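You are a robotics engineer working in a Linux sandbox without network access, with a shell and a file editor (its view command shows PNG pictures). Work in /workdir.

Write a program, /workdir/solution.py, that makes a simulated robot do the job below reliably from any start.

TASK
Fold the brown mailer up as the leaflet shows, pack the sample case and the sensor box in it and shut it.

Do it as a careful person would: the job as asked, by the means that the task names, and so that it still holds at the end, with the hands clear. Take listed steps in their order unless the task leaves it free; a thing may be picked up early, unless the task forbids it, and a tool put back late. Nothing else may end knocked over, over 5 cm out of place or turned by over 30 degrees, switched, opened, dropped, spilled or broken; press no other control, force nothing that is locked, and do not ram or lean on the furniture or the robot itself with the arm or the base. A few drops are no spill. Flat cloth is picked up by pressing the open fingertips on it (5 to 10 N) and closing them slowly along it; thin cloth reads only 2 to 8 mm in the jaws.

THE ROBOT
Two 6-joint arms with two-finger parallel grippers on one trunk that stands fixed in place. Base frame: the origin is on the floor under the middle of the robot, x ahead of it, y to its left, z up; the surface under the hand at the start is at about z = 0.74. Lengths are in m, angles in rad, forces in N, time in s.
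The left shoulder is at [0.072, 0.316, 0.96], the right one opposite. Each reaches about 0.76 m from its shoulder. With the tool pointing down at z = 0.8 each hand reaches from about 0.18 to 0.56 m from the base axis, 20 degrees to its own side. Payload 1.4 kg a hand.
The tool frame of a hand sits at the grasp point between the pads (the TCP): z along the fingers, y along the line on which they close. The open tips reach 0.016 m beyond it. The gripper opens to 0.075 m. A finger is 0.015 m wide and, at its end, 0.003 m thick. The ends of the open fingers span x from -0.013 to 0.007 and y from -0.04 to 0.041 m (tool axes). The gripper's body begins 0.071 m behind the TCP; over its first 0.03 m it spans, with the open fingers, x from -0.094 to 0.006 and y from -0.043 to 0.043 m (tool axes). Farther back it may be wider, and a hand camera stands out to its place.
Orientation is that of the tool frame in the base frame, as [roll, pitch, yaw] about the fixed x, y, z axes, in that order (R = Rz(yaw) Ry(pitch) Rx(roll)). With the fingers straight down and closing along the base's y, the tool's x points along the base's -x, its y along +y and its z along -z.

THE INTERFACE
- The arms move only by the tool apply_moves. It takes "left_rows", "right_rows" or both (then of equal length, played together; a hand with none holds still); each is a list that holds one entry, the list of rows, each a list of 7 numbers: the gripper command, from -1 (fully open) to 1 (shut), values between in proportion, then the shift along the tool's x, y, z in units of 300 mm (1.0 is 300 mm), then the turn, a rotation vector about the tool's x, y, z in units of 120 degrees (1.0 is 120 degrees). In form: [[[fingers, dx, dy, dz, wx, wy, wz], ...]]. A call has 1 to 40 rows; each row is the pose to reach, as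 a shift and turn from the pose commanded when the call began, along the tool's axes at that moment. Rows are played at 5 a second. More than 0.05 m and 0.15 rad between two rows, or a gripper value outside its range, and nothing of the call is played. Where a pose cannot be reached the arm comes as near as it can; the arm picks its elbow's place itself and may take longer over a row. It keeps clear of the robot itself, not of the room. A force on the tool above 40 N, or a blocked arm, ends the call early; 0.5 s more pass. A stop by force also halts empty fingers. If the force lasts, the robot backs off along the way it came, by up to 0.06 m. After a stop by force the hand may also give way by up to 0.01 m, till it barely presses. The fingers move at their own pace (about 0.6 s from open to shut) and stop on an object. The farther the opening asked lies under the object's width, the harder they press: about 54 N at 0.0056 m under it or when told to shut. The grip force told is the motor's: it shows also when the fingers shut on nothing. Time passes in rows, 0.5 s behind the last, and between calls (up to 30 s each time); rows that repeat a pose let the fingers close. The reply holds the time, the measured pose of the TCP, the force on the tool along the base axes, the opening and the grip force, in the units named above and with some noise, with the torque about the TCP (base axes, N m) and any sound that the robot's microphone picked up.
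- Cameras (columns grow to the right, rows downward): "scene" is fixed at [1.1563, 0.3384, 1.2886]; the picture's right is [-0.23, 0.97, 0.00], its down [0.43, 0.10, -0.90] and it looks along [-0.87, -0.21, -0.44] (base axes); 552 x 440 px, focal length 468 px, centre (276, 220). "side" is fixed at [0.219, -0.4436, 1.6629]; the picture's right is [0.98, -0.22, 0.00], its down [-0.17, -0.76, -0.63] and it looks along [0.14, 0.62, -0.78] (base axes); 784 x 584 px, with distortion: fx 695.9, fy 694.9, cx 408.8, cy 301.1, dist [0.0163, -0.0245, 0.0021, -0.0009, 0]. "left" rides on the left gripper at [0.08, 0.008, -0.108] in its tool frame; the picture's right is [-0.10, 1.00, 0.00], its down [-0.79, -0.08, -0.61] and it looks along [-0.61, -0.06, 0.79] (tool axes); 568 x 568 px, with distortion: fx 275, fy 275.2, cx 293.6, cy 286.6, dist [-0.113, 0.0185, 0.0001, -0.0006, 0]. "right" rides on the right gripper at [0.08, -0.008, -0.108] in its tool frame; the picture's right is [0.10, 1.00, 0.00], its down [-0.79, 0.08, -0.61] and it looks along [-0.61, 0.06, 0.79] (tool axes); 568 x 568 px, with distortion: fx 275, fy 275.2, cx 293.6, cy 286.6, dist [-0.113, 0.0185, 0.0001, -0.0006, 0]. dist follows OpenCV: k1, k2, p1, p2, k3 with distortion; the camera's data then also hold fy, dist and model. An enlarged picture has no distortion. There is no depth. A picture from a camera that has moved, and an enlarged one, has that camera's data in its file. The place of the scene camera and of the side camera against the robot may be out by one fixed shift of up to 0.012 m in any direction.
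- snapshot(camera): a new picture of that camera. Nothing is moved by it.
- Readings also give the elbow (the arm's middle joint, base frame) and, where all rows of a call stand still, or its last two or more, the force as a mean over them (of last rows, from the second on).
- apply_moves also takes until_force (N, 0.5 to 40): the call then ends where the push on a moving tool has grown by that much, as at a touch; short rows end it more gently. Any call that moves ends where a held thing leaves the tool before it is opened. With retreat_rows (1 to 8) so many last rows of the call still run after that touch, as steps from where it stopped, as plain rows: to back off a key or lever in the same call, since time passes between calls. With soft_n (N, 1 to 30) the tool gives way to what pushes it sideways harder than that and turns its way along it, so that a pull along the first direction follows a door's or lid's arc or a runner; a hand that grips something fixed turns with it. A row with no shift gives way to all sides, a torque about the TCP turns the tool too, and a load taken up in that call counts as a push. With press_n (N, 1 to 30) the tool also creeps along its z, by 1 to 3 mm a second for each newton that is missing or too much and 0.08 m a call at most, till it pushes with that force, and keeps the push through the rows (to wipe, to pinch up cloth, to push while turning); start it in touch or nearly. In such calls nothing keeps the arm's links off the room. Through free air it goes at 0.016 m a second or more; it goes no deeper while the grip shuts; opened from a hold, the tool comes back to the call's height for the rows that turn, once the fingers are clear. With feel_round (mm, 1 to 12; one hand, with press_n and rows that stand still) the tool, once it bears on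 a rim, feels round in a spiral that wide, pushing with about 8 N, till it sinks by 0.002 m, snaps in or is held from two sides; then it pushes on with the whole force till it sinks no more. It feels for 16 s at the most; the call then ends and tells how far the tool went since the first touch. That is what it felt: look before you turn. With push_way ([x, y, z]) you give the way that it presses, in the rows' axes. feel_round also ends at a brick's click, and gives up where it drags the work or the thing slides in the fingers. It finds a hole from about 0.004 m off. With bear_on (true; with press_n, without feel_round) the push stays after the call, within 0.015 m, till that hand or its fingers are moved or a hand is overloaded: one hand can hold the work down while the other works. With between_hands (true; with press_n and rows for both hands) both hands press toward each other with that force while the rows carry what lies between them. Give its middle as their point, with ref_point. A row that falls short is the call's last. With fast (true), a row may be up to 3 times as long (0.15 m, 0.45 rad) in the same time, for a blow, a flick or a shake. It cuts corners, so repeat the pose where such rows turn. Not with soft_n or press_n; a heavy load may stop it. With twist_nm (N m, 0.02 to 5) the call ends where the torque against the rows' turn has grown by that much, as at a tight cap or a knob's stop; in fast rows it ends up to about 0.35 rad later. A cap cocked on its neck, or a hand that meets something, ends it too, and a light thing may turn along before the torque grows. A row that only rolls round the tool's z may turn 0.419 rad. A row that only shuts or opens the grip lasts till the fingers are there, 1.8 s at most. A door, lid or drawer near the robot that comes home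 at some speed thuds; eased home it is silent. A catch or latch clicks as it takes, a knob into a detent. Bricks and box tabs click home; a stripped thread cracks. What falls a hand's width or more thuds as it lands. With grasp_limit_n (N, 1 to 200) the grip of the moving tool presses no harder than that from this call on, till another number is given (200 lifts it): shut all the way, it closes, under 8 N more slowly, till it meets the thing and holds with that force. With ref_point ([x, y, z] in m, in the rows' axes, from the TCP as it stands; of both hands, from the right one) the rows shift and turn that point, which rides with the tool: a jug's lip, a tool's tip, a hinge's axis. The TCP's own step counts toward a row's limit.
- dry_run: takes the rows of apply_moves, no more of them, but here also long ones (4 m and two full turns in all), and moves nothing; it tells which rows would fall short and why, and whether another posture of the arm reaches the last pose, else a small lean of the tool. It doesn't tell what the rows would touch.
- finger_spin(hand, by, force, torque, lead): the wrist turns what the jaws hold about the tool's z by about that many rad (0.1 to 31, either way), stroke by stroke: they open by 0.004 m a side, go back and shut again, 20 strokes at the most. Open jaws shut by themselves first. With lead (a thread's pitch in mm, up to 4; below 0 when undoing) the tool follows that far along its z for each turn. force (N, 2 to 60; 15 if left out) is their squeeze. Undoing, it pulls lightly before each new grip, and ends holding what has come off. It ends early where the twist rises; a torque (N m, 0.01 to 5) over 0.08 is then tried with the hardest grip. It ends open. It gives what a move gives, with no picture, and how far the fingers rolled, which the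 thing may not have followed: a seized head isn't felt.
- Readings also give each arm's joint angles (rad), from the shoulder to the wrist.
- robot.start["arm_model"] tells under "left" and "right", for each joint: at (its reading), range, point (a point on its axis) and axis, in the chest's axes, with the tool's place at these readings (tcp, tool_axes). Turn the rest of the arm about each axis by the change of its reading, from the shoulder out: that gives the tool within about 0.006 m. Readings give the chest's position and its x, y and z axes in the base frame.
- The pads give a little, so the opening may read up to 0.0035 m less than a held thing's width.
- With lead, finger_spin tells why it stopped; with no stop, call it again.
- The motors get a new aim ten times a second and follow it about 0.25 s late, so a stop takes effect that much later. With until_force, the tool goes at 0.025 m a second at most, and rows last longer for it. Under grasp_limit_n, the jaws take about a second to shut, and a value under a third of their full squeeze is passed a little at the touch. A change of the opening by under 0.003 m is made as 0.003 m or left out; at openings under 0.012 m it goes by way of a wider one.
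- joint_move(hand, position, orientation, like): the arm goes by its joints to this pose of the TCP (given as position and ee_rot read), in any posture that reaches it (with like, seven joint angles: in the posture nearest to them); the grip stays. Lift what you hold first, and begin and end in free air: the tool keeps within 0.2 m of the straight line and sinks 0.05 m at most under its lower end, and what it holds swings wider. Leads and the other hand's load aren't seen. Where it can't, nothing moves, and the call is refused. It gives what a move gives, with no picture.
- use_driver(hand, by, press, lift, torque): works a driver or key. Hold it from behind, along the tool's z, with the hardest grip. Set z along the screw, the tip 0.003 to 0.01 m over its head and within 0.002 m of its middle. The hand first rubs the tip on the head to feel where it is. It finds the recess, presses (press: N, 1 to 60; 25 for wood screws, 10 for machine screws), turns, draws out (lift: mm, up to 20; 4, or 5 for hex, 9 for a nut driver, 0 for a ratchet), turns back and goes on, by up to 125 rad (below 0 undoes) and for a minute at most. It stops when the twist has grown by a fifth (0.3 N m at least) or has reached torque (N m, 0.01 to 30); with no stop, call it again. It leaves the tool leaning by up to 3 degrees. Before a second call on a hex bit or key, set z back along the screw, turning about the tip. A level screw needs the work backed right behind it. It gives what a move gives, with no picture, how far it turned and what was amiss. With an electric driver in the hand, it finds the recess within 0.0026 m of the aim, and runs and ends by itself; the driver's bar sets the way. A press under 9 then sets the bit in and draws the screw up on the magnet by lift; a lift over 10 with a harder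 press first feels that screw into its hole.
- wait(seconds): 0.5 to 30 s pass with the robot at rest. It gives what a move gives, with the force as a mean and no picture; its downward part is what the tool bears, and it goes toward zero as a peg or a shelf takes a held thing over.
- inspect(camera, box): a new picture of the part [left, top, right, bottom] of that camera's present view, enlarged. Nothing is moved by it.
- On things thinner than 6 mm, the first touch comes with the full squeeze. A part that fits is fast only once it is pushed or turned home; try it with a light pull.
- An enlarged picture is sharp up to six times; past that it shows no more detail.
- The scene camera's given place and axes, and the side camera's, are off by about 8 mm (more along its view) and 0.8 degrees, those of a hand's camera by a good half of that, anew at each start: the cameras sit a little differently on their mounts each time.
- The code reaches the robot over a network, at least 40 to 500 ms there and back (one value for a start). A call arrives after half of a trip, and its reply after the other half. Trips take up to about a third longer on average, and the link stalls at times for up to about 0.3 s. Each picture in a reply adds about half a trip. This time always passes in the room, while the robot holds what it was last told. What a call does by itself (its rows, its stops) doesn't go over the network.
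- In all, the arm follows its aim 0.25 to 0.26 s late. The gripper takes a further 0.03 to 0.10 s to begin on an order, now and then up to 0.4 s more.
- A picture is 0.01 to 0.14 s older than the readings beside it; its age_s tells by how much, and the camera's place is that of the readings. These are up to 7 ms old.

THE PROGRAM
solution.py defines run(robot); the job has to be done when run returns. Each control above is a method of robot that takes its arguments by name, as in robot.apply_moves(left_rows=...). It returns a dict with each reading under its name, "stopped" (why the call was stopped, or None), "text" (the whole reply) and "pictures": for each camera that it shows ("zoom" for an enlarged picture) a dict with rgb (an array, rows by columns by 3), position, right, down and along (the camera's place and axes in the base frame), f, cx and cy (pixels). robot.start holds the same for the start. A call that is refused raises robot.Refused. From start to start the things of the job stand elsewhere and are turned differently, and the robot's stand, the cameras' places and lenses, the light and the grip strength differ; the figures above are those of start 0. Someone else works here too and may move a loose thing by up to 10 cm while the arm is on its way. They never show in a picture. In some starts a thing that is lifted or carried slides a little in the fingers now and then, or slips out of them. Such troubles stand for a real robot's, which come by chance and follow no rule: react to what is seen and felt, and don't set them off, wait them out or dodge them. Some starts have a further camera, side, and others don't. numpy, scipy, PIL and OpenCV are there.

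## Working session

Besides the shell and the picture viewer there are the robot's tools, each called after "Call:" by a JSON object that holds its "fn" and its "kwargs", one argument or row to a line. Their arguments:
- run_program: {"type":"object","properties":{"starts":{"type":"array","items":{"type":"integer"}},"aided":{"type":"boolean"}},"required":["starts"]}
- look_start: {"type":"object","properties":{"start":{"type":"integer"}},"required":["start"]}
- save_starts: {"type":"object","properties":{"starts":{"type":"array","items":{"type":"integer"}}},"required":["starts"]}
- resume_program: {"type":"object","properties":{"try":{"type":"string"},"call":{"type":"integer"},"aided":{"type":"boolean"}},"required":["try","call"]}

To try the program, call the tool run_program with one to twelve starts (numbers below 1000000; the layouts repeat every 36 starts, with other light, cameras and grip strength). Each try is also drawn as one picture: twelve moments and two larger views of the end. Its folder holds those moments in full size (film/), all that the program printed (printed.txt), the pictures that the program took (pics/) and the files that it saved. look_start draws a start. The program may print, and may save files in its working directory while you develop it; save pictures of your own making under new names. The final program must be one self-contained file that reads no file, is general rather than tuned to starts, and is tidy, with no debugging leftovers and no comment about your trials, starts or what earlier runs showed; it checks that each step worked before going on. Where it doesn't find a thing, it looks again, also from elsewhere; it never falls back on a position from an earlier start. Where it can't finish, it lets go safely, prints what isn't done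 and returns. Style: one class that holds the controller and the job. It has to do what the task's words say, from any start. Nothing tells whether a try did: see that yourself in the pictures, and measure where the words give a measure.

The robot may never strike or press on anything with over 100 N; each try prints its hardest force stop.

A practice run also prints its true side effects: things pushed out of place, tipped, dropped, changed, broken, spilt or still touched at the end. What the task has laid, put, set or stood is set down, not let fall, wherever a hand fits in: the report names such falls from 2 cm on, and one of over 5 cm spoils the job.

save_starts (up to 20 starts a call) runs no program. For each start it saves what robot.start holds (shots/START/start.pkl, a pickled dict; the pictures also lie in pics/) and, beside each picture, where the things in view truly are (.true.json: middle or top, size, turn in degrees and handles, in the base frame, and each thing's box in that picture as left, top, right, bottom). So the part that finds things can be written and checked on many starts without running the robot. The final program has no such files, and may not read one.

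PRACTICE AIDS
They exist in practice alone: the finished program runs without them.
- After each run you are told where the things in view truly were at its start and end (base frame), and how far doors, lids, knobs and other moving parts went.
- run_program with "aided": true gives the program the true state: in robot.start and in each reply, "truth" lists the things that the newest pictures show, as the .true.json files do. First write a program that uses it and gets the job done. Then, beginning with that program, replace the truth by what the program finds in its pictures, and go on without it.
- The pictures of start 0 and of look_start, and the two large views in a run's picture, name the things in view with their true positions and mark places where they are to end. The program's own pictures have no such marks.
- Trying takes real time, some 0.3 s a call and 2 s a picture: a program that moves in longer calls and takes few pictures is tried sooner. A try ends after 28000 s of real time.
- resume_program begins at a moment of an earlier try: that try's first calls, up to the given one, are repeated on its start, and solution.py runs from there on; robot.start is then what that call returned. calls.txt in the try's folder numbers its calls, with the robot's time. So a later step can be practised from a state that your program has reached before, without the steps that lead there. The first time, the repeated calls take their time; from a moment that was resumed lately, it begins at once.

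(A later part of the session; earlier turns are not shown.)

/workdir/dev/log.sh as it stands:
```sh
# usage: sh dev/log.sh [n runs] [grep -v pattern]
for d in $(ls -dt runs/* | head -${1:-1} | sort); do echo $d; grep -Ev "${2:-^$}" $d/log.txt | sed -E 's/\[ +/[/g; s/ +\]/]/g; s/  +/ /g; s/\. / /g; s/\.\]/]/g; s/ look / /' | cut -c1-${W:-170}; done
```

```bash
cd /workdir && cat src/d_job.py && sed -n 1,110p src/e_fold.py && cat dev/harness.py tmp/v.py
```

```text
    # ------------------------------------------------------------ finding things

    def attempt(self, what, act, tries=3):
        """Do a step, and after a mishap let go, find the mailer again and repeat it."""
        for _ in range(tries):
            try:
                return act()
            except RuntimeError as mishap:
                print(f'{what}: {mishap}')
                self.let_go()
                self.find_mailer()
        raise RuntimeError('could not ' + what)

    def let_go(self):
        """Open the fingers a little, draw both hands back and take them out of the way."""
        for s in SIDES:
            if self.headroom(s, self.joints[s], self.gap[s]) < 25:
                self.grip(s, max(self.gap[s], min(self.read_gap(s) + 14, OPEN)), push=NO_PUSH, grasp_limit_n=200)
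                self.go(s, self.by(s, (0, 0, 15), back=50))
        for s in sorted(SIDES, key=lambda t: self.route(t, self.posture(t, self.rest(t)[0]), self.gap[t])[1]):
            self.retire(s)

    def overview(self, sides=SIDES, aside=0):
        """Pictures of the whole table."""
        pictures = []
        for s in sides:
            for eye, target, roll in (((330, -400, 380), (470, -500, 0), -40), ((270, -300, 380), (380, -350, 0), 40),
                                      ((330, -200, 380), (470, 100, 0), 40), ((330, -200, 380), (470, -50, 0), -40)):
                eye, target = np.multiply(eye, (1, s, 1)), np.multiply(target, (1, s, 1))
                self.travel(s, self.viewpoint(s, eye - aside * (X / 2 + Z), target, s * roll))
                pictures.append(self.shoot(s))
            self.retire(s)
        return pictures

    def search(self, thing, pictures, middle, spread):
        return hunt(self.views(pictures), marks(thing, self.scene), middle, spread, self.table if thing in ITEMS else None)

    def sight(self, s, *guesses, picture=None):
        """Look, and insist that the mailer is seen."""
        seen = self.look(s, *guesses, picture=picture)
        if seen['mailer'] < 0.5:
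            raise RuntimeError('the mailer is not where it was')
        return seen

    def find_mailer(self):
        """With the hands at rest, find where the mailer has got to and how it is folded."""
        self.doubt('mailer', NUDGED)
        for aside in (None, 0, 60):
            if aside is not None:
                place, _ = self.search('mailer', self.overview(aside=aside), self.value('mailer'), (160, 160, 60))
                self.believe('mailer', place, (10, 10, 3))
            if min([self.look(s)['mailer'] for s in SIDES]) > 0.55:
                return
        raise RuntimeError('cannot find the mailer')

    def survey(self):
        """Find the flat blank, the items, and the free part of the table."""
        self.let_go()
        pictures = [picture for s in SIDES for picture in self.find_blank(s)]
        self.table = table_map(self.views(pictures), self.box)
        x, y, _ = TABLE_CELLS.transpose(2, 0, 1)
        self.depth = min(x[(self.table < 8) & (abs(y) < 150) & (x > 600)], default=900) + 4
        self.note('depth',self.depth)
        for item in ITEMS:
            self.find_item(item, pictures)

    def find_blank(self, s):
        """Find the flat blank with a hand whose flaws are not known yet, and learn them roughly."""
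        for aside in (0, 40, 80):
            pictures, state, cov = self.overview([s], aside), self.state.copy(), self.cov.copy()
            place, score = self.search('blank', pictures, (420, 50, 0), (260, 400, 180))
            self.note('blank',place,score)
            self.believe('mailer', place, (30, 30, 5))
            pictures.sort(key=lambda picture: -shade(self.views([picture]), 'card', carried(self.box, OUTLINE))[1].sum())
            if min([self.look(s, picture=picture)['mailer'] for picture in pictures][:2]) > 0.6:
                self.attempt('measure the hands against the blank', lambda: self.calibrate(s, 3))
                return pictures
            self.state, self.cov = state, cov
        raise RuntimeError('cannot find the mailer')

    def calibrate(self, s, count):
        """Look at the flat blank in varied postures, to learn where the hand and its camera truly are."""
        rng, middle, offers = np.random.default_rng(0), carried(self.box, (0, 60, 0)), []
        for _ in range(3000):
            R = lean(np.r_[polar(rng.uniform(0, 360)), 0], rng.uniform(-35, 5), -s * rng.uniform(-10, 40))
            sight = R @ unit(TIP - self.mount[s][:3, 3] + 15 * X)
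            T = pose(R, middle - sight * rng.uniform(230, 330) - R @ self.mount[s][:3, 3])
            q = self.posture(s, T)
            if len(offers) < 50 and leeway(q) > 0.08 and self.headroom(s, q, OPEN) > 30:
                offers.append((T, q))
            if len(offers) == 50:
                break
        chosen, tips = offers[:1], 0
        while chosen and len(chosen) < count:
            chosen.append(max(offers, key=lambda offer: min(np.linalg.norm(offer[1] - q) for _, q in chosen)))
        while chosen:
            T, _ = chosen.pop(int(np.argmin([abs(q - self.joints[s]).max() for _, q in chosen])))
            self.travel(s, (T, OPEN))
            picture = self.shoot(s)
            tips += self.find_fingertips(s, picture)
            if self.look(s, picture=picture)['mailer'] < 0.5:
                raise RuntimeError('the mailer is not where it was')
        self.retire(s)
        if tips < 2:
            raise RuntimeError('the fingertips did not show')

    def find_item(self, item, pictures=()):
        for aside in (None, 0, 40, 80)[not pictures:]:
            pictures = pictures if aside is None else self.overview(aside=aside)
            place, score = self.search(item, pictures, (480, 50, 0), (350, 680, 180))
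            self.note(item,place,score)
            if score > 0.55:
                return self.believe(item, (*place, 0), (6, 6, 6, 0.01))
        raise RuntimeError('cannot find the ' + item)

    # ------------------------------------------------------------ handling the items

    def grasps(self, item):
        """Ways to take an item across its width, as hand and tool pose in the item's frame, the upright first."""
        ways = grid(SIDES, SIDES, (0, 12, -12, 24, -24, 36, -36), (0, 6, -6, 12, -12), (0, 15, -15, 30, -30))
        for s, flip, along, across, offset in sorted(ways, key=lambda w: abs(w[2:]) @ (1, 3, 0.7)):
            R = lean(flip * X, along, across)
            low = (ITEMS[item][1] / 2 + 10) * abs(R[2, 1]) + 6 * abs(R[2, 0])
            yield int(s), pose(R, np.array([offset, 0, max(5, 2 + low)]) - R @ TIP)

    def grasp(self, item, upright=False):
        """The best grasp within reach for an item where it lies, or None."""
        place = planar(*self.value(item))
        for s, hold in self.grasps(item):
            if upright and hold[2, 2] > -0.999:
                return None
            if all(self.reachable(s, pose(p=z * Z) @ place @ hold, OPEN) for z in (0, 45)):
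                return s, hold
        return None

    def pick(self, item, upright=False):
        """Take an item off the table; gives the hand and the tool's pose in the item's frame."""
        for _ in range(6):
            way = self.grasp(item, upright) or self.grasp(item)
            if way is None:
                raise RuntimeError(f'the {item} is out of reach')
            (s, hold), before = way, self.value(item)
            if self.headroom(-s, self.joints[-s], self.gap[-s]) < 60:
                self.retire(-s)
            self.travel(s, (pose(p=45 * Z) @ planar(*before) @ hold, OPEN))
            self.doubt(item, (5, 5, 4, 0))
            if (self.look(s)[item] or 0) < 0.6:
                place, score = self.search(item, [self.shoot(s)], before[:3], (130, 130, 180))
                self.note(item,'near',place,score)
                self.believe(item, (*place, 0), (6, 6, 6, 0.01)) if score > 0.55 else self.find_item(item)
            elif np.linalg.norm(self.value(item) - before) < 12:
                T = planar(*self.value(item)) @ hold
                self.go(s, (pose(p=28 * Z) @ T, OPEN), (T, OPEN), step=7, hold=2)
                self.grip(s, 0, hold=6, grasp_limit_n=12)
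                self.rep(s,'grasp')
                if self.holds(s, item):
                    self.forget(item)
                    return s, hold
                self.grip(s, OPEN, grasp_limit_n=200)
                self.go(s, self.by(s, (0, 0, 45)))
        raise RuntimeError('cannot grasp the ' + item)

    def holds(self, s, item):
        return abs(self.read_gap(s) - ITEMS[item][1]) < 6

    def carry(self, s, item, *way, **options):
        self.go(s, *[(T, 0) for T in way], **options)
        if not self.holds(s, item):
            self.grip(s, OPEN, grasp_limit_n=200)
            self.go(s, self.by(s, (0, 0, 60)))
            self.retire(s)
            self.find_item(item)
            raise RuntimeError(f'the {item} slipped out')

    def slide_plan(self, goal):
        """Poses of the blank on its way to a goal; a long turn is made where the table has most room."""
        now = self.value('mailer')
        turn = wrapped(goal[2] - now[2])
        start, end = (carried(planar(*place), PIVOT)[:2] for place in (now, goal))
        stops = [np.r_[start, now[2]], np.r_[end, now[2] + turn]]
        if abs(turn) > 35:
            middle = min(end[0], self.depth - 295), end[1]
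            first = min(np.linalg.norm(middle - start) / 5, abs(turn) - 30) * np.sign(turn)
            stops[1:1] = np.r_[middle, now[2] + first], np.r_[middle, now[2] + turn - 25 * np.sign(turn)]
        path = [stops[0], *[p for a, b in zip(stops[:-1], stops[1:])
                            for p in np.linspace(a, b, int(abs((b - a) / (25, 25, 7)).max()) + 2)[1:]]]
        return [planar(*place) @ pose(p=-PIVOT) for place in path]

    def spare_place(self, item):
        """A function that tells how far a place for an item is from the mailer's way and from the table's edge."""
        outline = np.vstack([OUTLINE, grid((-200, 200), (-95, 95), [0])])
        swept = np.vstack([carried(T, outline)[:, :2] for T in self.slide_plan((self.flat_x, 0, -90))]
                          + [grid(range(260, 500, 20), (-265, 265))])

        def spare(place):
            corners = footprint(item, planar(*place))
            return np.linalg.norm(swept[:, None] - corners, axis=2).min(), sample(self.table, table_cell(corners)).min()

        return spare

    def swing(self, s, start, end):
        """Tool poses from one to another, turning the way that the wrist allows, without a dip."""
        postures = np.linspace(self.posture(s, start), self.posture(s, end), 7)
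        way = [actual(s, self.state[FLAWS[s]], q, np.zeros(6), NO_PUSH) for q in postures]
        return [pose(T[:3, :3], p) for T, p in zip(way, np.linspace(start[:3, 3], end[:3, 3], 7))]

    def park(self, item, s, hold):
        """Set a held item down out of the mailer's way, where it can be taken with an upright hand."""
        here, up = self.aim(s), pose(p=30 * Z)
        places = grid(range(240, 600, 20), -s * np.arange(240, 560, 15), range(0, 360, 30))
        room = np.array([*map(self.spare_place(item), places)])
        far = np.linalg.norm(places[:, :2] - SHOULDER[s][:2], axis=1)
        merit = np.minimum(np.minimum(room[:, 0], 3 * room[:, 1] - 30), 65) - np.maximum(far - 420, 0) / 2
        turned = abs(wrapped(places[:, 2] - flat(here @ np.linalg.inv(hold))[2]))
        merit -= np.linalg.norm(places[:, :2] - here[:2, 3], axis=1) / 40 + turned / 30
        for place in places[np.argsort(-merit)]:
            T = planar(*place) @ hold
            if self.reachable(s, T, 50) and all(self.reachable(s, P, 50) for P in self.swing(s, up @ here, up @ T)[2::2]):
                break
        self.note('park',place)
        self.carry(s, item, up @ here, step=10)
        self.carry(s, item, *self.swing(s, up @ here, up @ T))
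        self.carry(s, item, pose(p=-Z) @ T, step=5)
        self.grip(s, OPEN, grasp_limit_n=200)
        self.believe(item, (*place, 0), (6, 6, 6, 0.01))
        self.go(s, self.by(s, (0, 0, 60)))
        if (self.look(s)[item] or 0) < 0.5:
            self.find_item(item)
        self.retire(s)

    def clear_away(self, item):
        if self.spare_place(item)(self.value(item))[0] < 35 or not self.grasp(item, upright=True):
            self.park(item, *self.pick(item))

    @property
    def flat_x(self):
        """How far from the robot the flat blank is worked on: its lid must stay short of what stands behind."""
        return max(np.clip(self.depth - 332, 325, 390), self.depth - 440)

    @property
    def wall_x(self):
        """How far from the robot the front wall is raised."""
        return max(390, self.flat_x)

    @property
    def tray_x(self):
        """How far from the robot the side walls are rolled: the floor must lie wholly on the table."""
        return max(365, self.depth - 464)

    def prepare(self):
        for item in ITEMS:
            self.attempt('clear the ' + item, lambda: self.clear_away(item))


    # ------------------------------------------------------------ the flat blank

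    def holder(self, s, busy, line=0, aside=45):
        """A waypoint for pressing the blank down near a line y = const, with room for the other hand, or None."""
        def pressing(x, y, out, ahead, roll):
            R = lean(about(Z, s * roll) @ -X, ahead, -s * out)
            return pose(R, carried(self.box, (x, y, CARD)) + 7 * np.hypot(*R[:2, 2]) * Z - R @ TIP), 0

        def ways(waypoint):
            return {s: [(pose(p=45 * Z) @ waypoint[0], 0), waypoint, self.strained(s, waypoint, -28 * Z)], -s: busy}

        spots = np.vstack([grid((-80, -45, 0, 45, 80), (-98, -45, 0, 45, 98, 165)), grid((-140, 140), (-40, 0, 40))])
        usual = -aside * s * self.box[1, :2]
        spots = [(x, y, np.linalg.norm(usual - (x, y))) for x, y in spots if abs(y - line) < 95
                 and leeway(self.posture(s, pressing(x, y, 20, 0, 0)[0])) > -0.25]
        variants = sorted(itertools.product(spots, (20, 30, 10, 40, 0), (0, -15, 15, -30), (0, -45, 45)),
                          key=lambda v: v[0][2] / 4 + abs(v[1] - 20) + abs(v[2]) + abs(v[3]) / 3)
        return self.choose((pressing(x, y, *rest) for (x, y, _), *rest in variants), ways, 30)

    def bear_down(self, s, waypoint, force):
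        self.travel(s, (pose(p=25 * Z) @ waypoint[0], 0))
        self.go(s, waypoint, step=6, hold=0)
        self.press(s, -force * Z)

    def ease_off(self, s, height=45):
        if self.push[s].any():
            self.press(s, NO_PUSH, hold=2)
            self.go(s, self.by(s, height * Z), hold=0)

    def prying(self, panel, flip, lean_by):
        """Waypoints of the outer of the open fingers for each phase of creasing an ear or a side wall."""
        (hinge, edge, radius, slant, top, *_), out = CREASES[panel], panel[1] * X

        def arc(angle, radius, tilt=5, z=0):
            (cos, sin), R = polar(angle), lean(flip * TOWARD_ROBOT, panel[1] * tilt, lean_by)
            point = hinge + radius * (cos * out + sin * Z) + (z + 5 * abs(R[1, 2])) * Z
            return self.at(point, R, OPEN, TIP + np.sign(R[:, 1] @ out) * OPEN / 2 * Y)

        low, sweep = 1600 / edge, [arc(angle, radius, slant, 3 + slant / 10) for angle in np.linspace(0, top, 10)]
        return {'hover': [arc(self.value(panel) / 2, edge + 16, z=30)],
                'touch': [arc(0, edge + 12, z=12), arc(0, edge + 9, z=-1), arc(0, edge, z=-1)],
                'lift': [arc(low / 2, edge), arc(low, edge)],
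                'bend': [arc(angle, edge) for angle in np.linspace(low, 38, 4)[1:]],
                'sweep': [arc(35, edge + 25), arc(15, edge + 25, slant), arc(0, edge + 15, slant, 8), *sweep],
                'leave': [*sweep[-2:4:-1], arc(50, edge + 15, slant), arc(55, edge + 30, 15, 10)]}

    def plan_crease(self, panel):
        """Hand, its phases and the other hand's hold for creasing a panel where the blank lies, or None."""
        def busy(phases):
            return [*phases['hover'], phases['touch'][-1], *phases['sweep'][1:3], phases['sweep'][-1]]

        hinge = CREASES[panel][0]
        for s in sorted(SIDES, key=lambda t: np.linalg.norm(SHOULDER[t] - carried(self.box, hinge * (1.4, 1, 0)))):
            ways = (self.prying(panel, flip, lean_by) for lean_by in (0, 10, -10, 20, -20, 30, -30) for flip in SIDES)
            phases = self.choose(ways, lambda phases: {s: busy(phases)})
            held = self.push[-s].any() and abs(self.fingertip(-s)[1] - hinge[1]) < 102
            if phases and held and self.spare({s: busy(phases), -s: [self.by(-s)]}) > 20:
                return s, phases, self.by(-s)
            hold = phases and self.holder(-s, busy(phases), hinge[1])
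            if hold:
                return s, phases, hold
        return None

    def crease(self, panel):
        """While one hand holds the blank down, lift an ear or a side wall by its edge and bend it over till it stays up."""
        out, (*_, least, rest) = panel[1] * X, CREASES[panel]
        for force in least + np.array([0, 1.5, 3, 0]):
            if self.value(panel) > 0.75 * rest:
                return
            plan = self.plan_crease(panel)
            if plan is None:
                raise RuntimeError(f'the {panel[0]} is out of reach')
            s, phases, hold = plan
            before = np.linalg.inv(self.box)
            if not (self.push[-s].any() and np.allclose(hold[0], self.aim(-s))):
                for t in SIDES:
                    self.ease_off(t)
                self.approach({s: self.shifted(*phases['hover'], 30 * Z), -s: self.shifted(hold, 25 * Z)})
                self.sight(-s)
                self.bear_down(-s, (self.box @ before @ hold[0], 0), 28)
            self.travel(s, *phases['hover'])
            self.doubt('mailer', NUDGED)
            self.sight(s)
            phases = {name: [(self.box @ before @ T, gap) for T, gap in way] for name, way in phases.items()}
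            if self.value(panel) < 10:
                self.go(s, *phases['touch'], step=3, hold=0)
                self.press(s, -force * out - 2 * Z)
                self.rep(s,'edge')
                if self.lag(s) @ out < -10:
                    raise RuntimeError('the finger missed the edge, or the blank slid')
                self.go(s, *phases['lift'], push=-force * (out + 0.2 * Z), step=8, hold=0)
                self.go(s, *phases['bend'], push=-2.5 * out, step=8)
                self.rep(s,'pried')
            self.go(s, *phases['sweep'][:3], push=NO_PUSH, hold=0)
            self.go(s, *phases['sweep'][3:], step=10)
            self.rep(s,'swept')
            self.go(s, *phases['leave'], step=15)
            self.expect({panel: rest}, 8)
            self.doubt(PANELS[panel][0] if panel in EARS else ('ridge', panel[1]), 1 if panel in EARS else 5)
            self.sight(s, {}, {panel: rest / 2}, {panel: 5})
        if self.value(panel) < 0.75 * rest:
            raise RuntimeError(f'the {panel[0]} does not stay up')

    def by_ear(self, ear, lean_by, flip=1, depth=35, along=35):
        """Waypoints, by the angles of the ear and its wall, for a hand that pinches an ear from its free end."""
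        wall, s = ear[0].split()[0], ear[1]
        point = s * (105 + depth), (66.5 + along) * (1 if wall == 'back' else -1)
        way = np.array([-s, -1]) * polar(lean_by)


# ================= development harness (not part of the final program)
import pickle,os,time,traceback,json
np.set_printoptions(precision=1,suppress=True,linewidth=200)
def hinge_name(n):
    n=n.replace('brown mailer ',''); s=1 if n.startswith('right') else -1
    for k,v in (('tuck flap','flap'),('wing',('wing',s)),('lid','lid'),('front ear',('front ear',s)),('back ear',('back ear',s)),('outer',('outer',s)),('top',('ridge',s)),('inner',('inner',s)),('front wall','front'),('back wall','back')):
        if k in n: return v
def short(n): return n[:5] if isinstance(n,str) else 'rl'[n[1]<0]+''.join(w[0] for w in n[0].split())
def truth_scene(things,scene=None):
    sc=np.full(SCENE_SIZE,np.nan) if scene is None else scene.copy()
    for t in things:
        c=np.array(t.get('centre',[0,0,0]))*1e3
        if t['name']=='brown mailer': sc[:3]=c[0],c[1],t['yaw']
        elif t['name'] in ITEMS: sc[SLOT[t['name']]]=c[0],c[1],t['yaw'],t['foot_top_z'][0]*1e3-TABLE
        elif 'now' in t: sc[SLOT[hinge_name(t['name'])]]=t['now']
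    return sc
class Spy:
    def __init__(s,robot,dev): s.robot=robot; s.dev=dev; s.start=robot.start; s.Refused=robot.Refused
    def __getattr__(s,name):
        def call(**k):
            d=s.dev; d.n+=1; r=getattr(s.robot,name)(**k)
            for l in r['text'].split('\n'):
                if l.startswith(('stopped','heard','left hand','right hand')): d.note('   >',l[:200])
            d.truth=r.get('truth',[])
            return r
        return call
class Dev(Packer):
    def __init__(s,robot):
        s.log=open('log.txt','a'); s.n=0; s.told={}; s.bias=None; s.tell=True
        s.robot=Spy(robot,s)
        if not FROM: Packer.__init__(s,s.robot)
    def note(s,*a): print(s.n,*[round(float(x),2) if isinstance(x,(float,np.floating)) else x for x in a],file=s.log,flush=True)
    def save(s,name):
        d={k:v for k,v in s.__dict__.items() if k not in('robot','log','views')}; d['reply']={k:v for k,v in s.reply.items() if k!='pictures'}
        pickle.dump(d,open(f'{name}.pkl','wb')); s.note('CHECKPOINT',name,'t',s.reply['clock'],'real %.0f'%(time.time()-T0),'cpu %.0f'%time.process_time())
    def shoot(s,h):
        p=Packer.shoot(s,h); p['dev']=d=dict(h=h,n=s.n,reply=dict({k:v for k,v in s.reply.items() if k!='pictures'},truth=s.truth),pic={k:v for k,v in p.items() if k not in('light','tint','card','clear','rgb','white','red','blue','green','hand','stance')},jpg=cv2.imencode('.png',p['rgb'])[1],**{k:pickle.loads(pickle.dumps(getattr(s,k))) for k in('state','cov','sent','push','grey','joints','gap','heading','mount')})
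        os.makedirs('looks',exist_ok=True); pickle.dump(d,open(f'looks/{s.n:04d}.pkl','wb')); return p
    def look(s,h,*g,picture=None,**k):
        picture=picture or s.shoot(h); c0=s.camera(picture); b0=s.box; d=picture['dev']; d.update(state=s.state.copy(),cov=s.cov.copy(),guesses=g,kw=k); s.shot=d['reply']
        seen=Packer.look(s,h,*g,picture=picture,**k); d.update(after=s.state.copy()); pickle.dump(d,open(f'looks/{d["n"]:04d}.pkl','wb'))
        tr=truth_scene(s.shot.get('truth',[])); sc=s.scene; txt=[]
        tip=lambda c,b:carried(np.linalg.inv(b)@c@np.linalg.inv(s.mount[h]),TIP)
        txt.append(f'd{tip(s.camera(picture),s.box)-tip(c0,b0)} box{sc[:3]}')
        if np.isfinite(tr[0]):
            e=sc[:3]-tr[:3]; e[2]=wrapped(e[2]); txt.append(f'e{e}')
        for n in HINGES:
            i=SLOT[n]; bad=abs(sc[i]-tr[i])>3
            if bad or abs(sc[i]-s.told.get(n,0))>2.5: txt.append(f'{short(n)}={sc[i]:.0f}'+(f'!{tr[i]:.0f}' if bad else '')+(f'({seen[n]:.1f})' if seen[n] is not None else '(-)')); s.told[n]=sc[i]
        for n in ITEMS:
            i=SLOT[n]
            if sc[i][0]>0 and seen[n] is not None and (np.linalg.norm(sc[i]-s.told.get(n,0))>1.5):
                e=(sc[i]-tr[i])[:3]; e[2]=wrapped(e[2],180); txt.append(f'{short(n)}{sc[i][:3]}({seen[n]:.1f})'+(f'e{e}' if np.isfinite(e[0]) else '')); s.told[n]=sc[i].copy()
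        s.note('look',NAME[h][0],'%.2f'%seen['mailer'],*txt); return seen
    def play(s,rows,options):
        n=len(rows[min(rows)]); worst={}
        for k in range(n):
            A={h:balls(h,inverse(h,rows[h][k][0] if h in rows else s.sent[h]),rows[h][k][1] if h in rows else s.gap[h]) for h in SIDES}
            worst['arms']=min(worst.get('arms',99),from_arm(A[1],A[-1])+4)
            for h in rows: worst['body']=min(worst.get('body',99),from_body(h,A[h])); worst['limit']=min(worst.get('limit',99),1000*leeway(inverse(h,rows[h][k][0]))+1)
        bad={k:round(v) for k,v in worst.items() if v<10}
        if bad: s.note('TIGHT',[NAME[h] for h in rows],bad)
        Packer.play(s,rows,options)
    def route(s,h,goal,gap):
        r=Packer.route(s,h,goal,gap)
        if r[1]>5: s.note('ROUTE lacks',NAME[h],r[1])
        return r
    def find_fingertips(s,h,p):
        k=Packer.find_fingertips(s,h,p); s.note('tips',k,s.state[FLAWS[h]][28:31]); return k
    def peek(s,h,tag=''):
        s.robot.snapshot(camera=NAME[h]); s.rep(h,tag)
    def rep(s,h,tag=''):
        e=s.box[:3,:3].T@(carried(s.tool(h),TIP)-carried(s.aim(h),TIP)); tr=truth_scene(s.truth)
        s.note(tag,NAME[h][0],'err',e,'gap %.1f'%s.read_gap(h),*([f'box{tr[:3]}'] if np.abs(tr[:3]-s.told.get('box',0)).max()>1.5 and not s.told.update(box=tr[:3]) else []),*[f'{short(n)}:{tr[SLOT[n]]:.0f}' for n in HINGES if abs(tr[SLOT[n]]-s.told.get(n,0))>3])
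T0=time.time()
def run(robot):
    cv2.setNumThreads(1)
    b=Dev(robot)
    if FROM: b.trim={s:np.zeros(3) for s in SIDES}; b.__dict__.update(pickle.load(open('/workdir/runs/'+FROM+'.pkl','rb')))
    try:
        for st in STAGES:
            b.note('==',st); eval('b.'+st); b.save(''.join(c for c in st if c.isalnum() or c in '-_'))
    except Exception:
        b.note(traceback.format_exc()[-900:]); print(traceback.format_exc()[-300:])
import sys
exec(''.join(open(f'/workdir/src/{n}.py').read() for n in('a_base','b_see','c_ctl'))); exec(open('/workdir/dev/vis.py').read())
ims=[]
for n in sys.argv[2:]:
    b,h,p=restore(glob.glob(f'/workdir/runs/{sys.argv[1]}_*/looks/{int(n):04d}.pkl')[0]); b.state=b.d.get('after',b.state)
    ims.append(overlay(p,b.camera(p),b.scene))
sheet(ims,min(len(ims),2 if len(ims)==4 else 3),int(os.environ.get('PW',568)))
```

```bash
cd /workdir && sed -n 110,250p src/e_fold.py && cat dev/ed.py dev/fake.py && W=150 sh dev/log.sh 2 "CHECK|File|~~" | tail -75
```

```text
        def pinch(angle, wall_angle=0, gap=0, back=0):
            return self.pinching(ear, {wall: wall_angle, ear: angle}, point, way, (0, -flip), gap, back)

        return pinch

    def take(self, s, pinch, *angles, back=45):
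        """Close the fingers on a panel, after a look from just short of it."""
        self.travel(s, pinch(*angles, 56, back))
        self.doubt('mailer', NUDGED / 2)
        self.sight(s)
        self.go(s, pinch(*angles, 56), step=10, hold=0)
        self.go(s, pinch(*angles), hold=4)
        self.rep(s,'pinch')
        self.check_pinch(s)

    def check_pinch(self, s):
        if not 0.8 < self.read_gap(s) < 5:
            raise RuntimeError('the fingers missed the card')

    def release(self, s, waypoint, gap=56, back=45):
        self.go(s, waypoint, step=10, hold=0)
        self.go(s, (waypoint[0], gap), push=NO_PUSH, hold=3)
        self.go(s, self.by(s, back=back))

    def along(self, way, poses):
        """Waypoints that keep their place on the mailer while it goes through poses."""
        return [(pose_ @ np.linalg.inv(self.box) @ T, gap) for (T, gap), pose_ in zip(way, poses)]

    def toward(self, x, count):
        """Poses of the mailer on its way to lying square before the robot, x away."""
        now = self.value('mailer')
        return [planar(*place) for place in np.linspace(now, (x, 0, now[2] + wrapped(-90 - now[2])), count + 1)[1:]]

    def haul(self, ways, poses, **options):
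        """Take the mailer, which the hands pinch, through poses on the table, and the hands through waypoints on it."""
        self.move({s: self.along(way, poses) for s, way in ways.items()}, **{'step': 14, 'turn': 4, **options})
        self.state[SCENE][:3] = flat(poses[-1])
        self.doubt('mailer', NUDGED * 1.5)

    def plan_haul(self, plan):
        """The ear, hand and pinch that take the blank farthest along a plan, the ear's angle, and how far."""
        offers = []
        for ear in EARS:
            raised = self.value(ear) > 50
            if not raised and (carried(self.box, CREASES[ear][0] + 65 * ear[1] * X)[0] < self.depth - 530
                               or self.plan_crease(ear) is None):
                continue
            for lean_by, angle, flip, s in itertools.product((0, 15, -15, 30, -30), (85, 65, 105), SIDES, SIDES):
                pinch = self.by_ear(ear, lean_by, flip)
                way = [[pinch(angle), pinch(75, 0, 56, 45)], [pinch(angle), pinch(angle, 0, 56, 45)]]
                count = len([*itertools.takewhile(lambda T: self.spare(
                    {s: self.along(way[T is not plan[0]], [T, T])}) > 15, plan)])
                offers.append((count - (not raised) * min(2, count / 3), ear, s, pinch, angle, count))
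                if count == len(plan):
                    break
        offers = [offer for offer in offers if offer[-1] >= min(len(plan), 5)]
        return max(offers, key=lambda offer: offer[0])[1:] if offers else None

    def shoves(self, goal):
        """Pushes on the blank's rim, as the fingertip's track and the blank's poses, the most helpful first."""
        offers, items = [], placed(self.scene)
        for x, y, u, v in RIM:
            point, way = np.array([x, y, 0]), -np.array([u, v, 0])
            turn = np.cross(point - PIVOT, way)[2] / 150 ** 2
            step = pose(p=PIVOT) @ planar(*way[:2], np.degrees(turn)) @ pose(p=-PIVOT)
            step = np.linalg.matrix_power(step, int(20 / (1 + (150 * turn) ** 2)))
            poses = [self.box]
            while len(poses) < 7:
                poses.append(poses[-1] @ step)
                outline = carried(poses[-1], OUTLINE)
                if outline[:, 0].max() > self.depth - 5 or min(
                        from_things(np.c_[outline, np.zeros(len(outline))], items)[len(PANELS):]) < 12:
                    break
                track = np.array([carried(self.box, point - 20 * way), *[carried(T, point - 5 * way) for T in poses]])
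                if sample(self.table, table_cell(track)).min() > 15 and len(poses) > 2:
                    offers.append((np.square(outline - carried(goal, OUTLINE)).mean(), track, poses[-1]))
        return [offer[1:] for offer in sorted(offers, key=lambda offer: offer[0])]

    def shove(self, goal):
        """Push the blank some way toward a pose with the shut fingertips, which trail on the table."""
        for track, after in self.shoves(goal):
            def trailing(s, tilt, roll):
                R = lean(about(Z, roll) @ unit(SHOULDER[s] - track[0]), *tilt * unit(track[-1] - track[0])[:2])
                return s, [(pose(R, point + 7 * np.hypot(*R[:2, 2]) * Z - R @ TIP), 0) for point in track]

            variants = itertools.starmap(trailing, itertools.product(SIDES, (12, 24), (0, 60, -60)))
            s, way = self.choose(variants, lambda variant: dict([variant])) or (None, None)
            if way and self.headroom(s, self.posture(s, pose(p=30 * Z) @ way[0][0]), 0) > 15:
                break
        else:
            raise RuntimeError('the blank is out of reach')
        self.retire(-s)
        self.bear_down(s, way[0], 2.5)
        self.rep(s,'down')
        self.go(s, *way[1:], step=7)
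        self.rep(s,'shoved')
        self.ease_off(s)
        self.retire(s)
        place, _ = self.search('blank', [self.shoot(t) for t in SIDES], flat(after), (70, 70, 25))
        self.believe('mailer', place, (10, 10, 3))
        self.find_mailer()

    def place_blank(self):
        """Bring the flat blank before the robot with its lid pointing away, leading it by a raised ear."""
        goal = np.array([self.flat_x, 0, -90])
        for _ in range(16):
            miss = self.value('mailer') - goal
            if abs(miss[0]) < 7 and abs(miss[1]) < 12 and abs(wrapped(miss[2])) < 2.5:
                return
            self.tell=False
            plan = self.slide_plan(goal)
            for t in SIDES:
                self.ease_off(t)
            offer = self.plan_haul(plan)
            if offer is None:
                self.note('shove',self.value('mailer'))
                self.shove(plan[:7][-1])
                continue
            ear, s, pinch, angle, count = offer
            self.tell=True; self.note('haul',ear,s,angle,count,len(self.slide_plan(goal)))
            self.crease(ear)
            for t in SIDES:
                self.ease_off(t)
            self.retire(-s)
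            self.take(s, pinch, 75, 0)
            self.go(s, pinch(angle), hold=0)
            self.haul({s: [pinch(angle)] * count}, self.slide_plan(goal)[:count], hold=2)
            self.rep(s,'hauled')
            self.release(s, pinch(angle))
            self.doubt(ear, 5)
            self.sight(s)
        raise RuntimeError('the blank does not come into place')

    def crease_ears(self):
        for ear in EARS:
            self.crease(ear)
        for s in SIDES:
            self.ease_off(s)
def sub(p,*pairs):
    t=open(p).read()
    for a,b in zip(pairs[::2],pairs[1::2]):
        assert t.count(a)==1,(p,a,t.count(a)); t=t.replace(a,b)
    open(p,'w').write(t)
def cut(p,a,b,new):
    t=open(p).read(); i=t.index(a); j=t.index(b,i) if b else len(t); open(p,'w').write(t[:i]+new+t[j:])
A,B,C,D,E,W,F,G=('/workdir/src/'+n+'.py' for n in('a_base','b_see','c_ctl','d_job','e_fold','e_walls','f_pack','g_shut'))
# offline robot: exact kinematics, pictures drawn from the model, no physics (the scene follows what the program expects)
import sys,os,pickle
src=open('/workdir/solution.py').read(); exec(compile(src,'solution.py','exec'))
from scipy.spatial.transform import Rotation as Rot
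LAY=pickle.load(open('/workdir/tmp/layouts.pkl','rb'))
class Fake:
    def __init__(s,n):
        s.start=pickle.load(open(f'/workdir/shots/{n}/start.pkl','rb')); s.r=dict(s.start,text='',stopped=None); s.scene=truth_scene(LAY[n].values(),np.zeros(SCENE_SIZE))
    def apply_moves(s,**k):
        for h in SIDES:
            if NAME[h]+'_rows' in k:
                W=np.array(k[NAME[h]+'_rows'][0]); assert len(W)<=40 and abs(W[:,0]).max()<=1; s.r['clock']+=0.2*len(W)/sum('rows' in a for a in k)
                w=W[-1]; T=stepped(B.sent[h],np.r_[w[1:4]*300,w[4:]*np.radians(120)]); q=B.joints[h]; T=forward(h,q)[0]
                s.r[NAME[h]+'_position']=list((T[:3,3]+TABLE*Z)/1e3); s.r[NAME[h]+'_ee_rot']=list(Rot.from_matrix(T[:3,:3]).as_euler('xyz')); s.r[NAME[h]+'_joint angles']=list(np.insert(q,2,0)); s.r[NAME[h]+'_finger_gap']=0.0375*(1-w[0])
                if w[0]==1: s.r[NAME[h]+'_finger_gap']=0.0022
        s.r['clock']+=0.7; return dict(s.r)
    def joint_move(s,**k): return dict(s.r)
    def wait(s,**k): return dict(s.r)
    def snapshot(s,camera): return {'pictures':{camera:s.start['pictures'][camera]},'text':''}
class FDev(Dev):
    def __init__(s,robot):
        global B; B=s; Dev.__init__(s,robot)
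    def shoot(s,h): return Packer.shoot(s,h)
    def look(s,h,*g,**k):
        for n,v in (g[0] if g else {}).items(): s.believe(n,v,1)
        s.n+=1
        return {n:1.0 for n in BODIES+['mailer']}
    def find_fingertips(s,h,p): return 1
    def holds(s,h,i): return True
    def rep(s,*a): pass
    def save(s,name): Dev.save(s,name)
def hunt(views,marked,middle,spread,table=None):
    for n in ITEMS:
        if marked[0][1]==marks(n,B.scene)[0][1]: return R0.scene[SLOT[n]][:3],1
    return (R0.scene[:3] if spread[2]==180 else np.array(middle) if spread[2] in(60,25) else 2*np.array(middle)-B.value('mailer')),1
def table_map(views,p):
    c=TABLE_CELLS; m=(c[...,0]>DEPTH-540)&(c[...,0]<DEPTH)&(c[...,1]>-470)&(c[...,1]<640); return 8*cv2.distanceTransform(m.astype('u1'),cv2.DIST_L2,5)
Dev0=Dev; Dev=Dev
os.makedirs('/workdir/tmp/fake',exist_ok=True); os.chdir('/workdir/tmp/fake')
for a in sys.argv[1:] or ['14']:
    n,_,d=a.partition(':'); n=int(n); R0=Fake(n); DEPTH=int(d or np.clip(carried(planar(*R0.scene[:3]),PIVOT)[0]+372,660,850)); open('log.txt','w').close()
    b=FDev(R0)
    if FROM: b.__dict__.update(pickle.load(open('/workdir/runs/'+FROM+'.pkl','rb'))); R0.r=dict(b.reply,text='',stopped=None)
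    try:
        for st in STAGES: b.note('==',st); eval('b.'+st)
    except Exception: b.note(traceback.format_exc()[-700:])
    out=[l for l in open('log.txt') if not l.split(' ',2)[1:2] in(['=='],['blank'],['sample'],['sensor'],['expected'])]
    print('--',a,'depth',DEPTH,'clock %.0f'%R0.r['clock'],'calls',b.n); print(''.join(out)[:int(os.environ.get('N',1500))])
371 == fold_wings()
374 r 0.72 d[1.2 0.7 -0.3] box[385.2 -1.4 -91.9] e[0.2 0.6 -0.9]
375 l 0.81 d[-2.5 -3 -0.2] box[387.1 -2.9 -92.2] e[2.1 -0.9 -1.2]
377 pinch r err [-0.2 -0.4 -1.4] gap 2.0 box[385 -2 -92]
377 pinch l err [0 -0.3 0.3] gap 2.0
379 folded r err [1 0.7 -2.6] gap 2.0 box[411 2 -90] rw:93 lw:95
381 lowered r err [0.4 0.3 0.4] gap 2.0 box[409 1 -90] lid:30 rw:93 lw:95
381 TIGHT ['right'] {'limit': 9}
382 TIGHT ['right'] {'limit': 9}
383 == lower_lid()
386 r 0.72 d[-8.3 2 0.1] box[408 -8.2 -90.2] e[-1 -10.2 -0.2] lid=28(0.8) flap=46!43(0.6) rw=90!84(-) lw=90!94(-)
389 on r err [3.1 -0.9 -2.5] gap 0.0 flap:52 rw:84 lw:94
394 down r err [2.9 1.5 -1.7] gap 0.0 lid:62 flap:51
396 r 0.81 d[7.4 -3.1 0.2] box[411.1 -0.6 -90.2] e[2.1 -1.6 -0.2] lid=36(0.9) rw=90!86(-) lw=90!86(-)
396 == tuck()
401 40 66 [-3.3 -1.6 -6.1] r err [2.2 -5.6 -5.7] gap 0.0 lid:44 flap:62
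403 44 92 [-3 -0.4 -4.8] r err [2.5 -7.4 -7.2] gap 0.0 box[420 2 -89] lid:52 flap:72
405 49 116 [-4.6 4.4 -6.4] r err [4.3 -7.4 -8.2] gap 0.0 box[431 4 -86] lid:60 flap:78
407 58 120 [-4.5 6.5 -7] r err [4.6 -5.9 -7.3] gap 0.0 box[433 5 -85] lid:67 flap:78
409 66 118 [-4 8.9 -4.9] r err [6 -3 -6.9] gap 0.0 lid:72 flap:76
411 73 113 [-3.7 10.2 -3.4] r err [3.7 0.5 -3.2] gap 0.0 lid:77 flap:64
413 away r err [0.3 1.3 0.8] gap 0.0 lid:78
415 pressed l err [-8.1 3.4 0.4] gap 0.0 box[428 8 -84] lid:87 flap:31
419 r 0.53 d[0.9 -49.6 0.1] box[429.2 7.1 -83.8] e[1.2 -0.9 0.2] lid=91!69(1.0) flap=90!34(0.3)
421 l 0.49 d[-1.9 -0.7 0] box[429.7 5.4 -83.9] e[1.7 -2.6 0.1] flap=90!34(0.2)
421 Traceback (most recent call last):
 b.note('==',st); eval('b.'+st); b.save(''.join(c for c in st if c.isalnum() or c in '-_'))
 self.sight(s)
 raise RuntimeError('the mailer is not where it was')
RuntimeError: the mailer is not where it was

runs/095_start34
359 == crease_flap()
359 TIGHT ['right'] {'limit': -65}
361 r 0.61 d[1 2.2 -0.1] box[367.1 -3.3 -91.8] e[0.1 0.7 -0.8]
363 pinch r err [1.1 -0.3 -4] gap 2.0
365 top r err [-0.7 -1.3 -2] gap 2.0 box[367 -3 -91] flap:81
368 bent r err [-2 9.6 28.7] gap 60.8 flap:79
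373 r 0.89 d[0.1 2.6 0] box[367.5 -3.5 -91.2] e[0.5 -0.5 -0.2] lid=1(0.5) flap=43(0.9)
373 == fold_wings()
376 r 0.81 d[2 0 -0.1] box[367.8 -1.5 -91.3] e[0.8 1.5 -0.3]
377 l 0.85 d[-3.5 -2.7 -0.4] box[369.4 -3.8 -91.6] e[2.4 -0.8 -0.6]
379 pinch r err [1.3 -0.9 -3.2] gap 2.0
379 pinch l err [1.1 -0.5 -1.6] gap 2.0
381 folded r err [1.5 1.1 -4.2] gap 2.0 box[411 0 -90] rw:94 lw:94
383 lowered r err [1.5 1.1 -1.6] gap 2.0 box[409 0 -90] lid:29 rw:93 lw:94
383 TIGHT ['right'] {'limit': 9}
384 TIGHT ['right'] {'limit': 9}
385 == lower_lid()
388 r 0.65 d[1.9 1.6 0.2] box[409.1 1.9 -90.6] e[0.1 0.9 -0.6] lid=31(0.7) rw=84(0.4) lw=90!94(-)
391 on r err [3.6 0.6 1.6] gap 0.0 flap:53 lw:94
396 down r err [4.4 -0.2 -1.2] gap 0.0 lid:62 flap:50 rw:88
398 r 0.68 d[1 -1.1 0.2] box[409.7 3.5 -90.1] e[0.7 2.5 -0.1] lid=37(0.8) flap=57!42(0.4) rw=84!87(0.4)
398 == tuck()
399 TIGHT ['left'] {'limit': -71}
403 want 43 92 [-0.3 0.9 -0.2] [-4.5 -8.3 3.6]
404 r 0.45 d[-1.8 1.4 0.2] box[407.7 2.8 -89] e[-0.3 0.8 -1] lid=47!59(0.7) flap=90!42(0.2) rw=84!88(0.1)
405 want 49 116 [0.4 7.2 3.7] [-4 -10.5 -2.2]
406 r 0.33 d[0 0 0] box[409.7 3.5 -90.1] e[-17.3 -1.5 -6.1] lid=49!67(-) flap=116!42(-) rw=84!88(-)
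407 want 58 120 [1.3 6.1 2.2] [-4.1 -9.6 -8]
408 r 0.29 d[0 0 0] box[409.7 3.5 -90.1] e[-17.3 -1.5 -6.1] lid=58!76(-) flap=120!42(-) rw=84!89(-)
409 want 66 118 [0.6 14.1 6.6] [-4.8 -7.5 -9.9]
410 r 0.24 d[0 0 0] box[409.7 3.5 -90.1] e[-18.3 -1.5 -6.1] lid=66!81(-) flap=118!42(-) rw=84!89(-)
411 want 73 113 [1.4 14.2 7] [-5 -5.5 -9.8]
412 r 0.27 d[0 0 0] box[409.7 3.5 -90.1] e[-18.3 -1.5 -6.1] lid=73!86(-) flap=113!42(-) rw=84!89(-)
414 away r err [-1.4 0.4 2.8] gap 0.0 box[428 5 -84] lid:86 flap:42 rw:89
416 pressed l err [-4.6 -4.4 -0.1] gap 0.0 lid:87 flap:30 rw:89
420 r 0.52 d[-6 -49.9 0] box[430.2 3.8 -84.2] e[2.2 -0.2 -0.2] lid=91!70(0.7) flap=90!32(0.3) rw=84!89(-)
422 l 0.49 d[-1.5 -0.6 0] box[430.4 2.4 -84.3] e[2.4 -1.6 -0.3] lid=91!70(0.8) flap=90!32(0.3) rw=84!89(-)
422 Traceback (most recent call last):
 b.note('==',st); eval('b.'+st); b.save(''.join(c for c in st if c.isalnum() or c in '-_'))
 self.sight(s)
 raise RuntimeError('the mailer is not where it was')
RuntimeError: the mailer is not where it was
```

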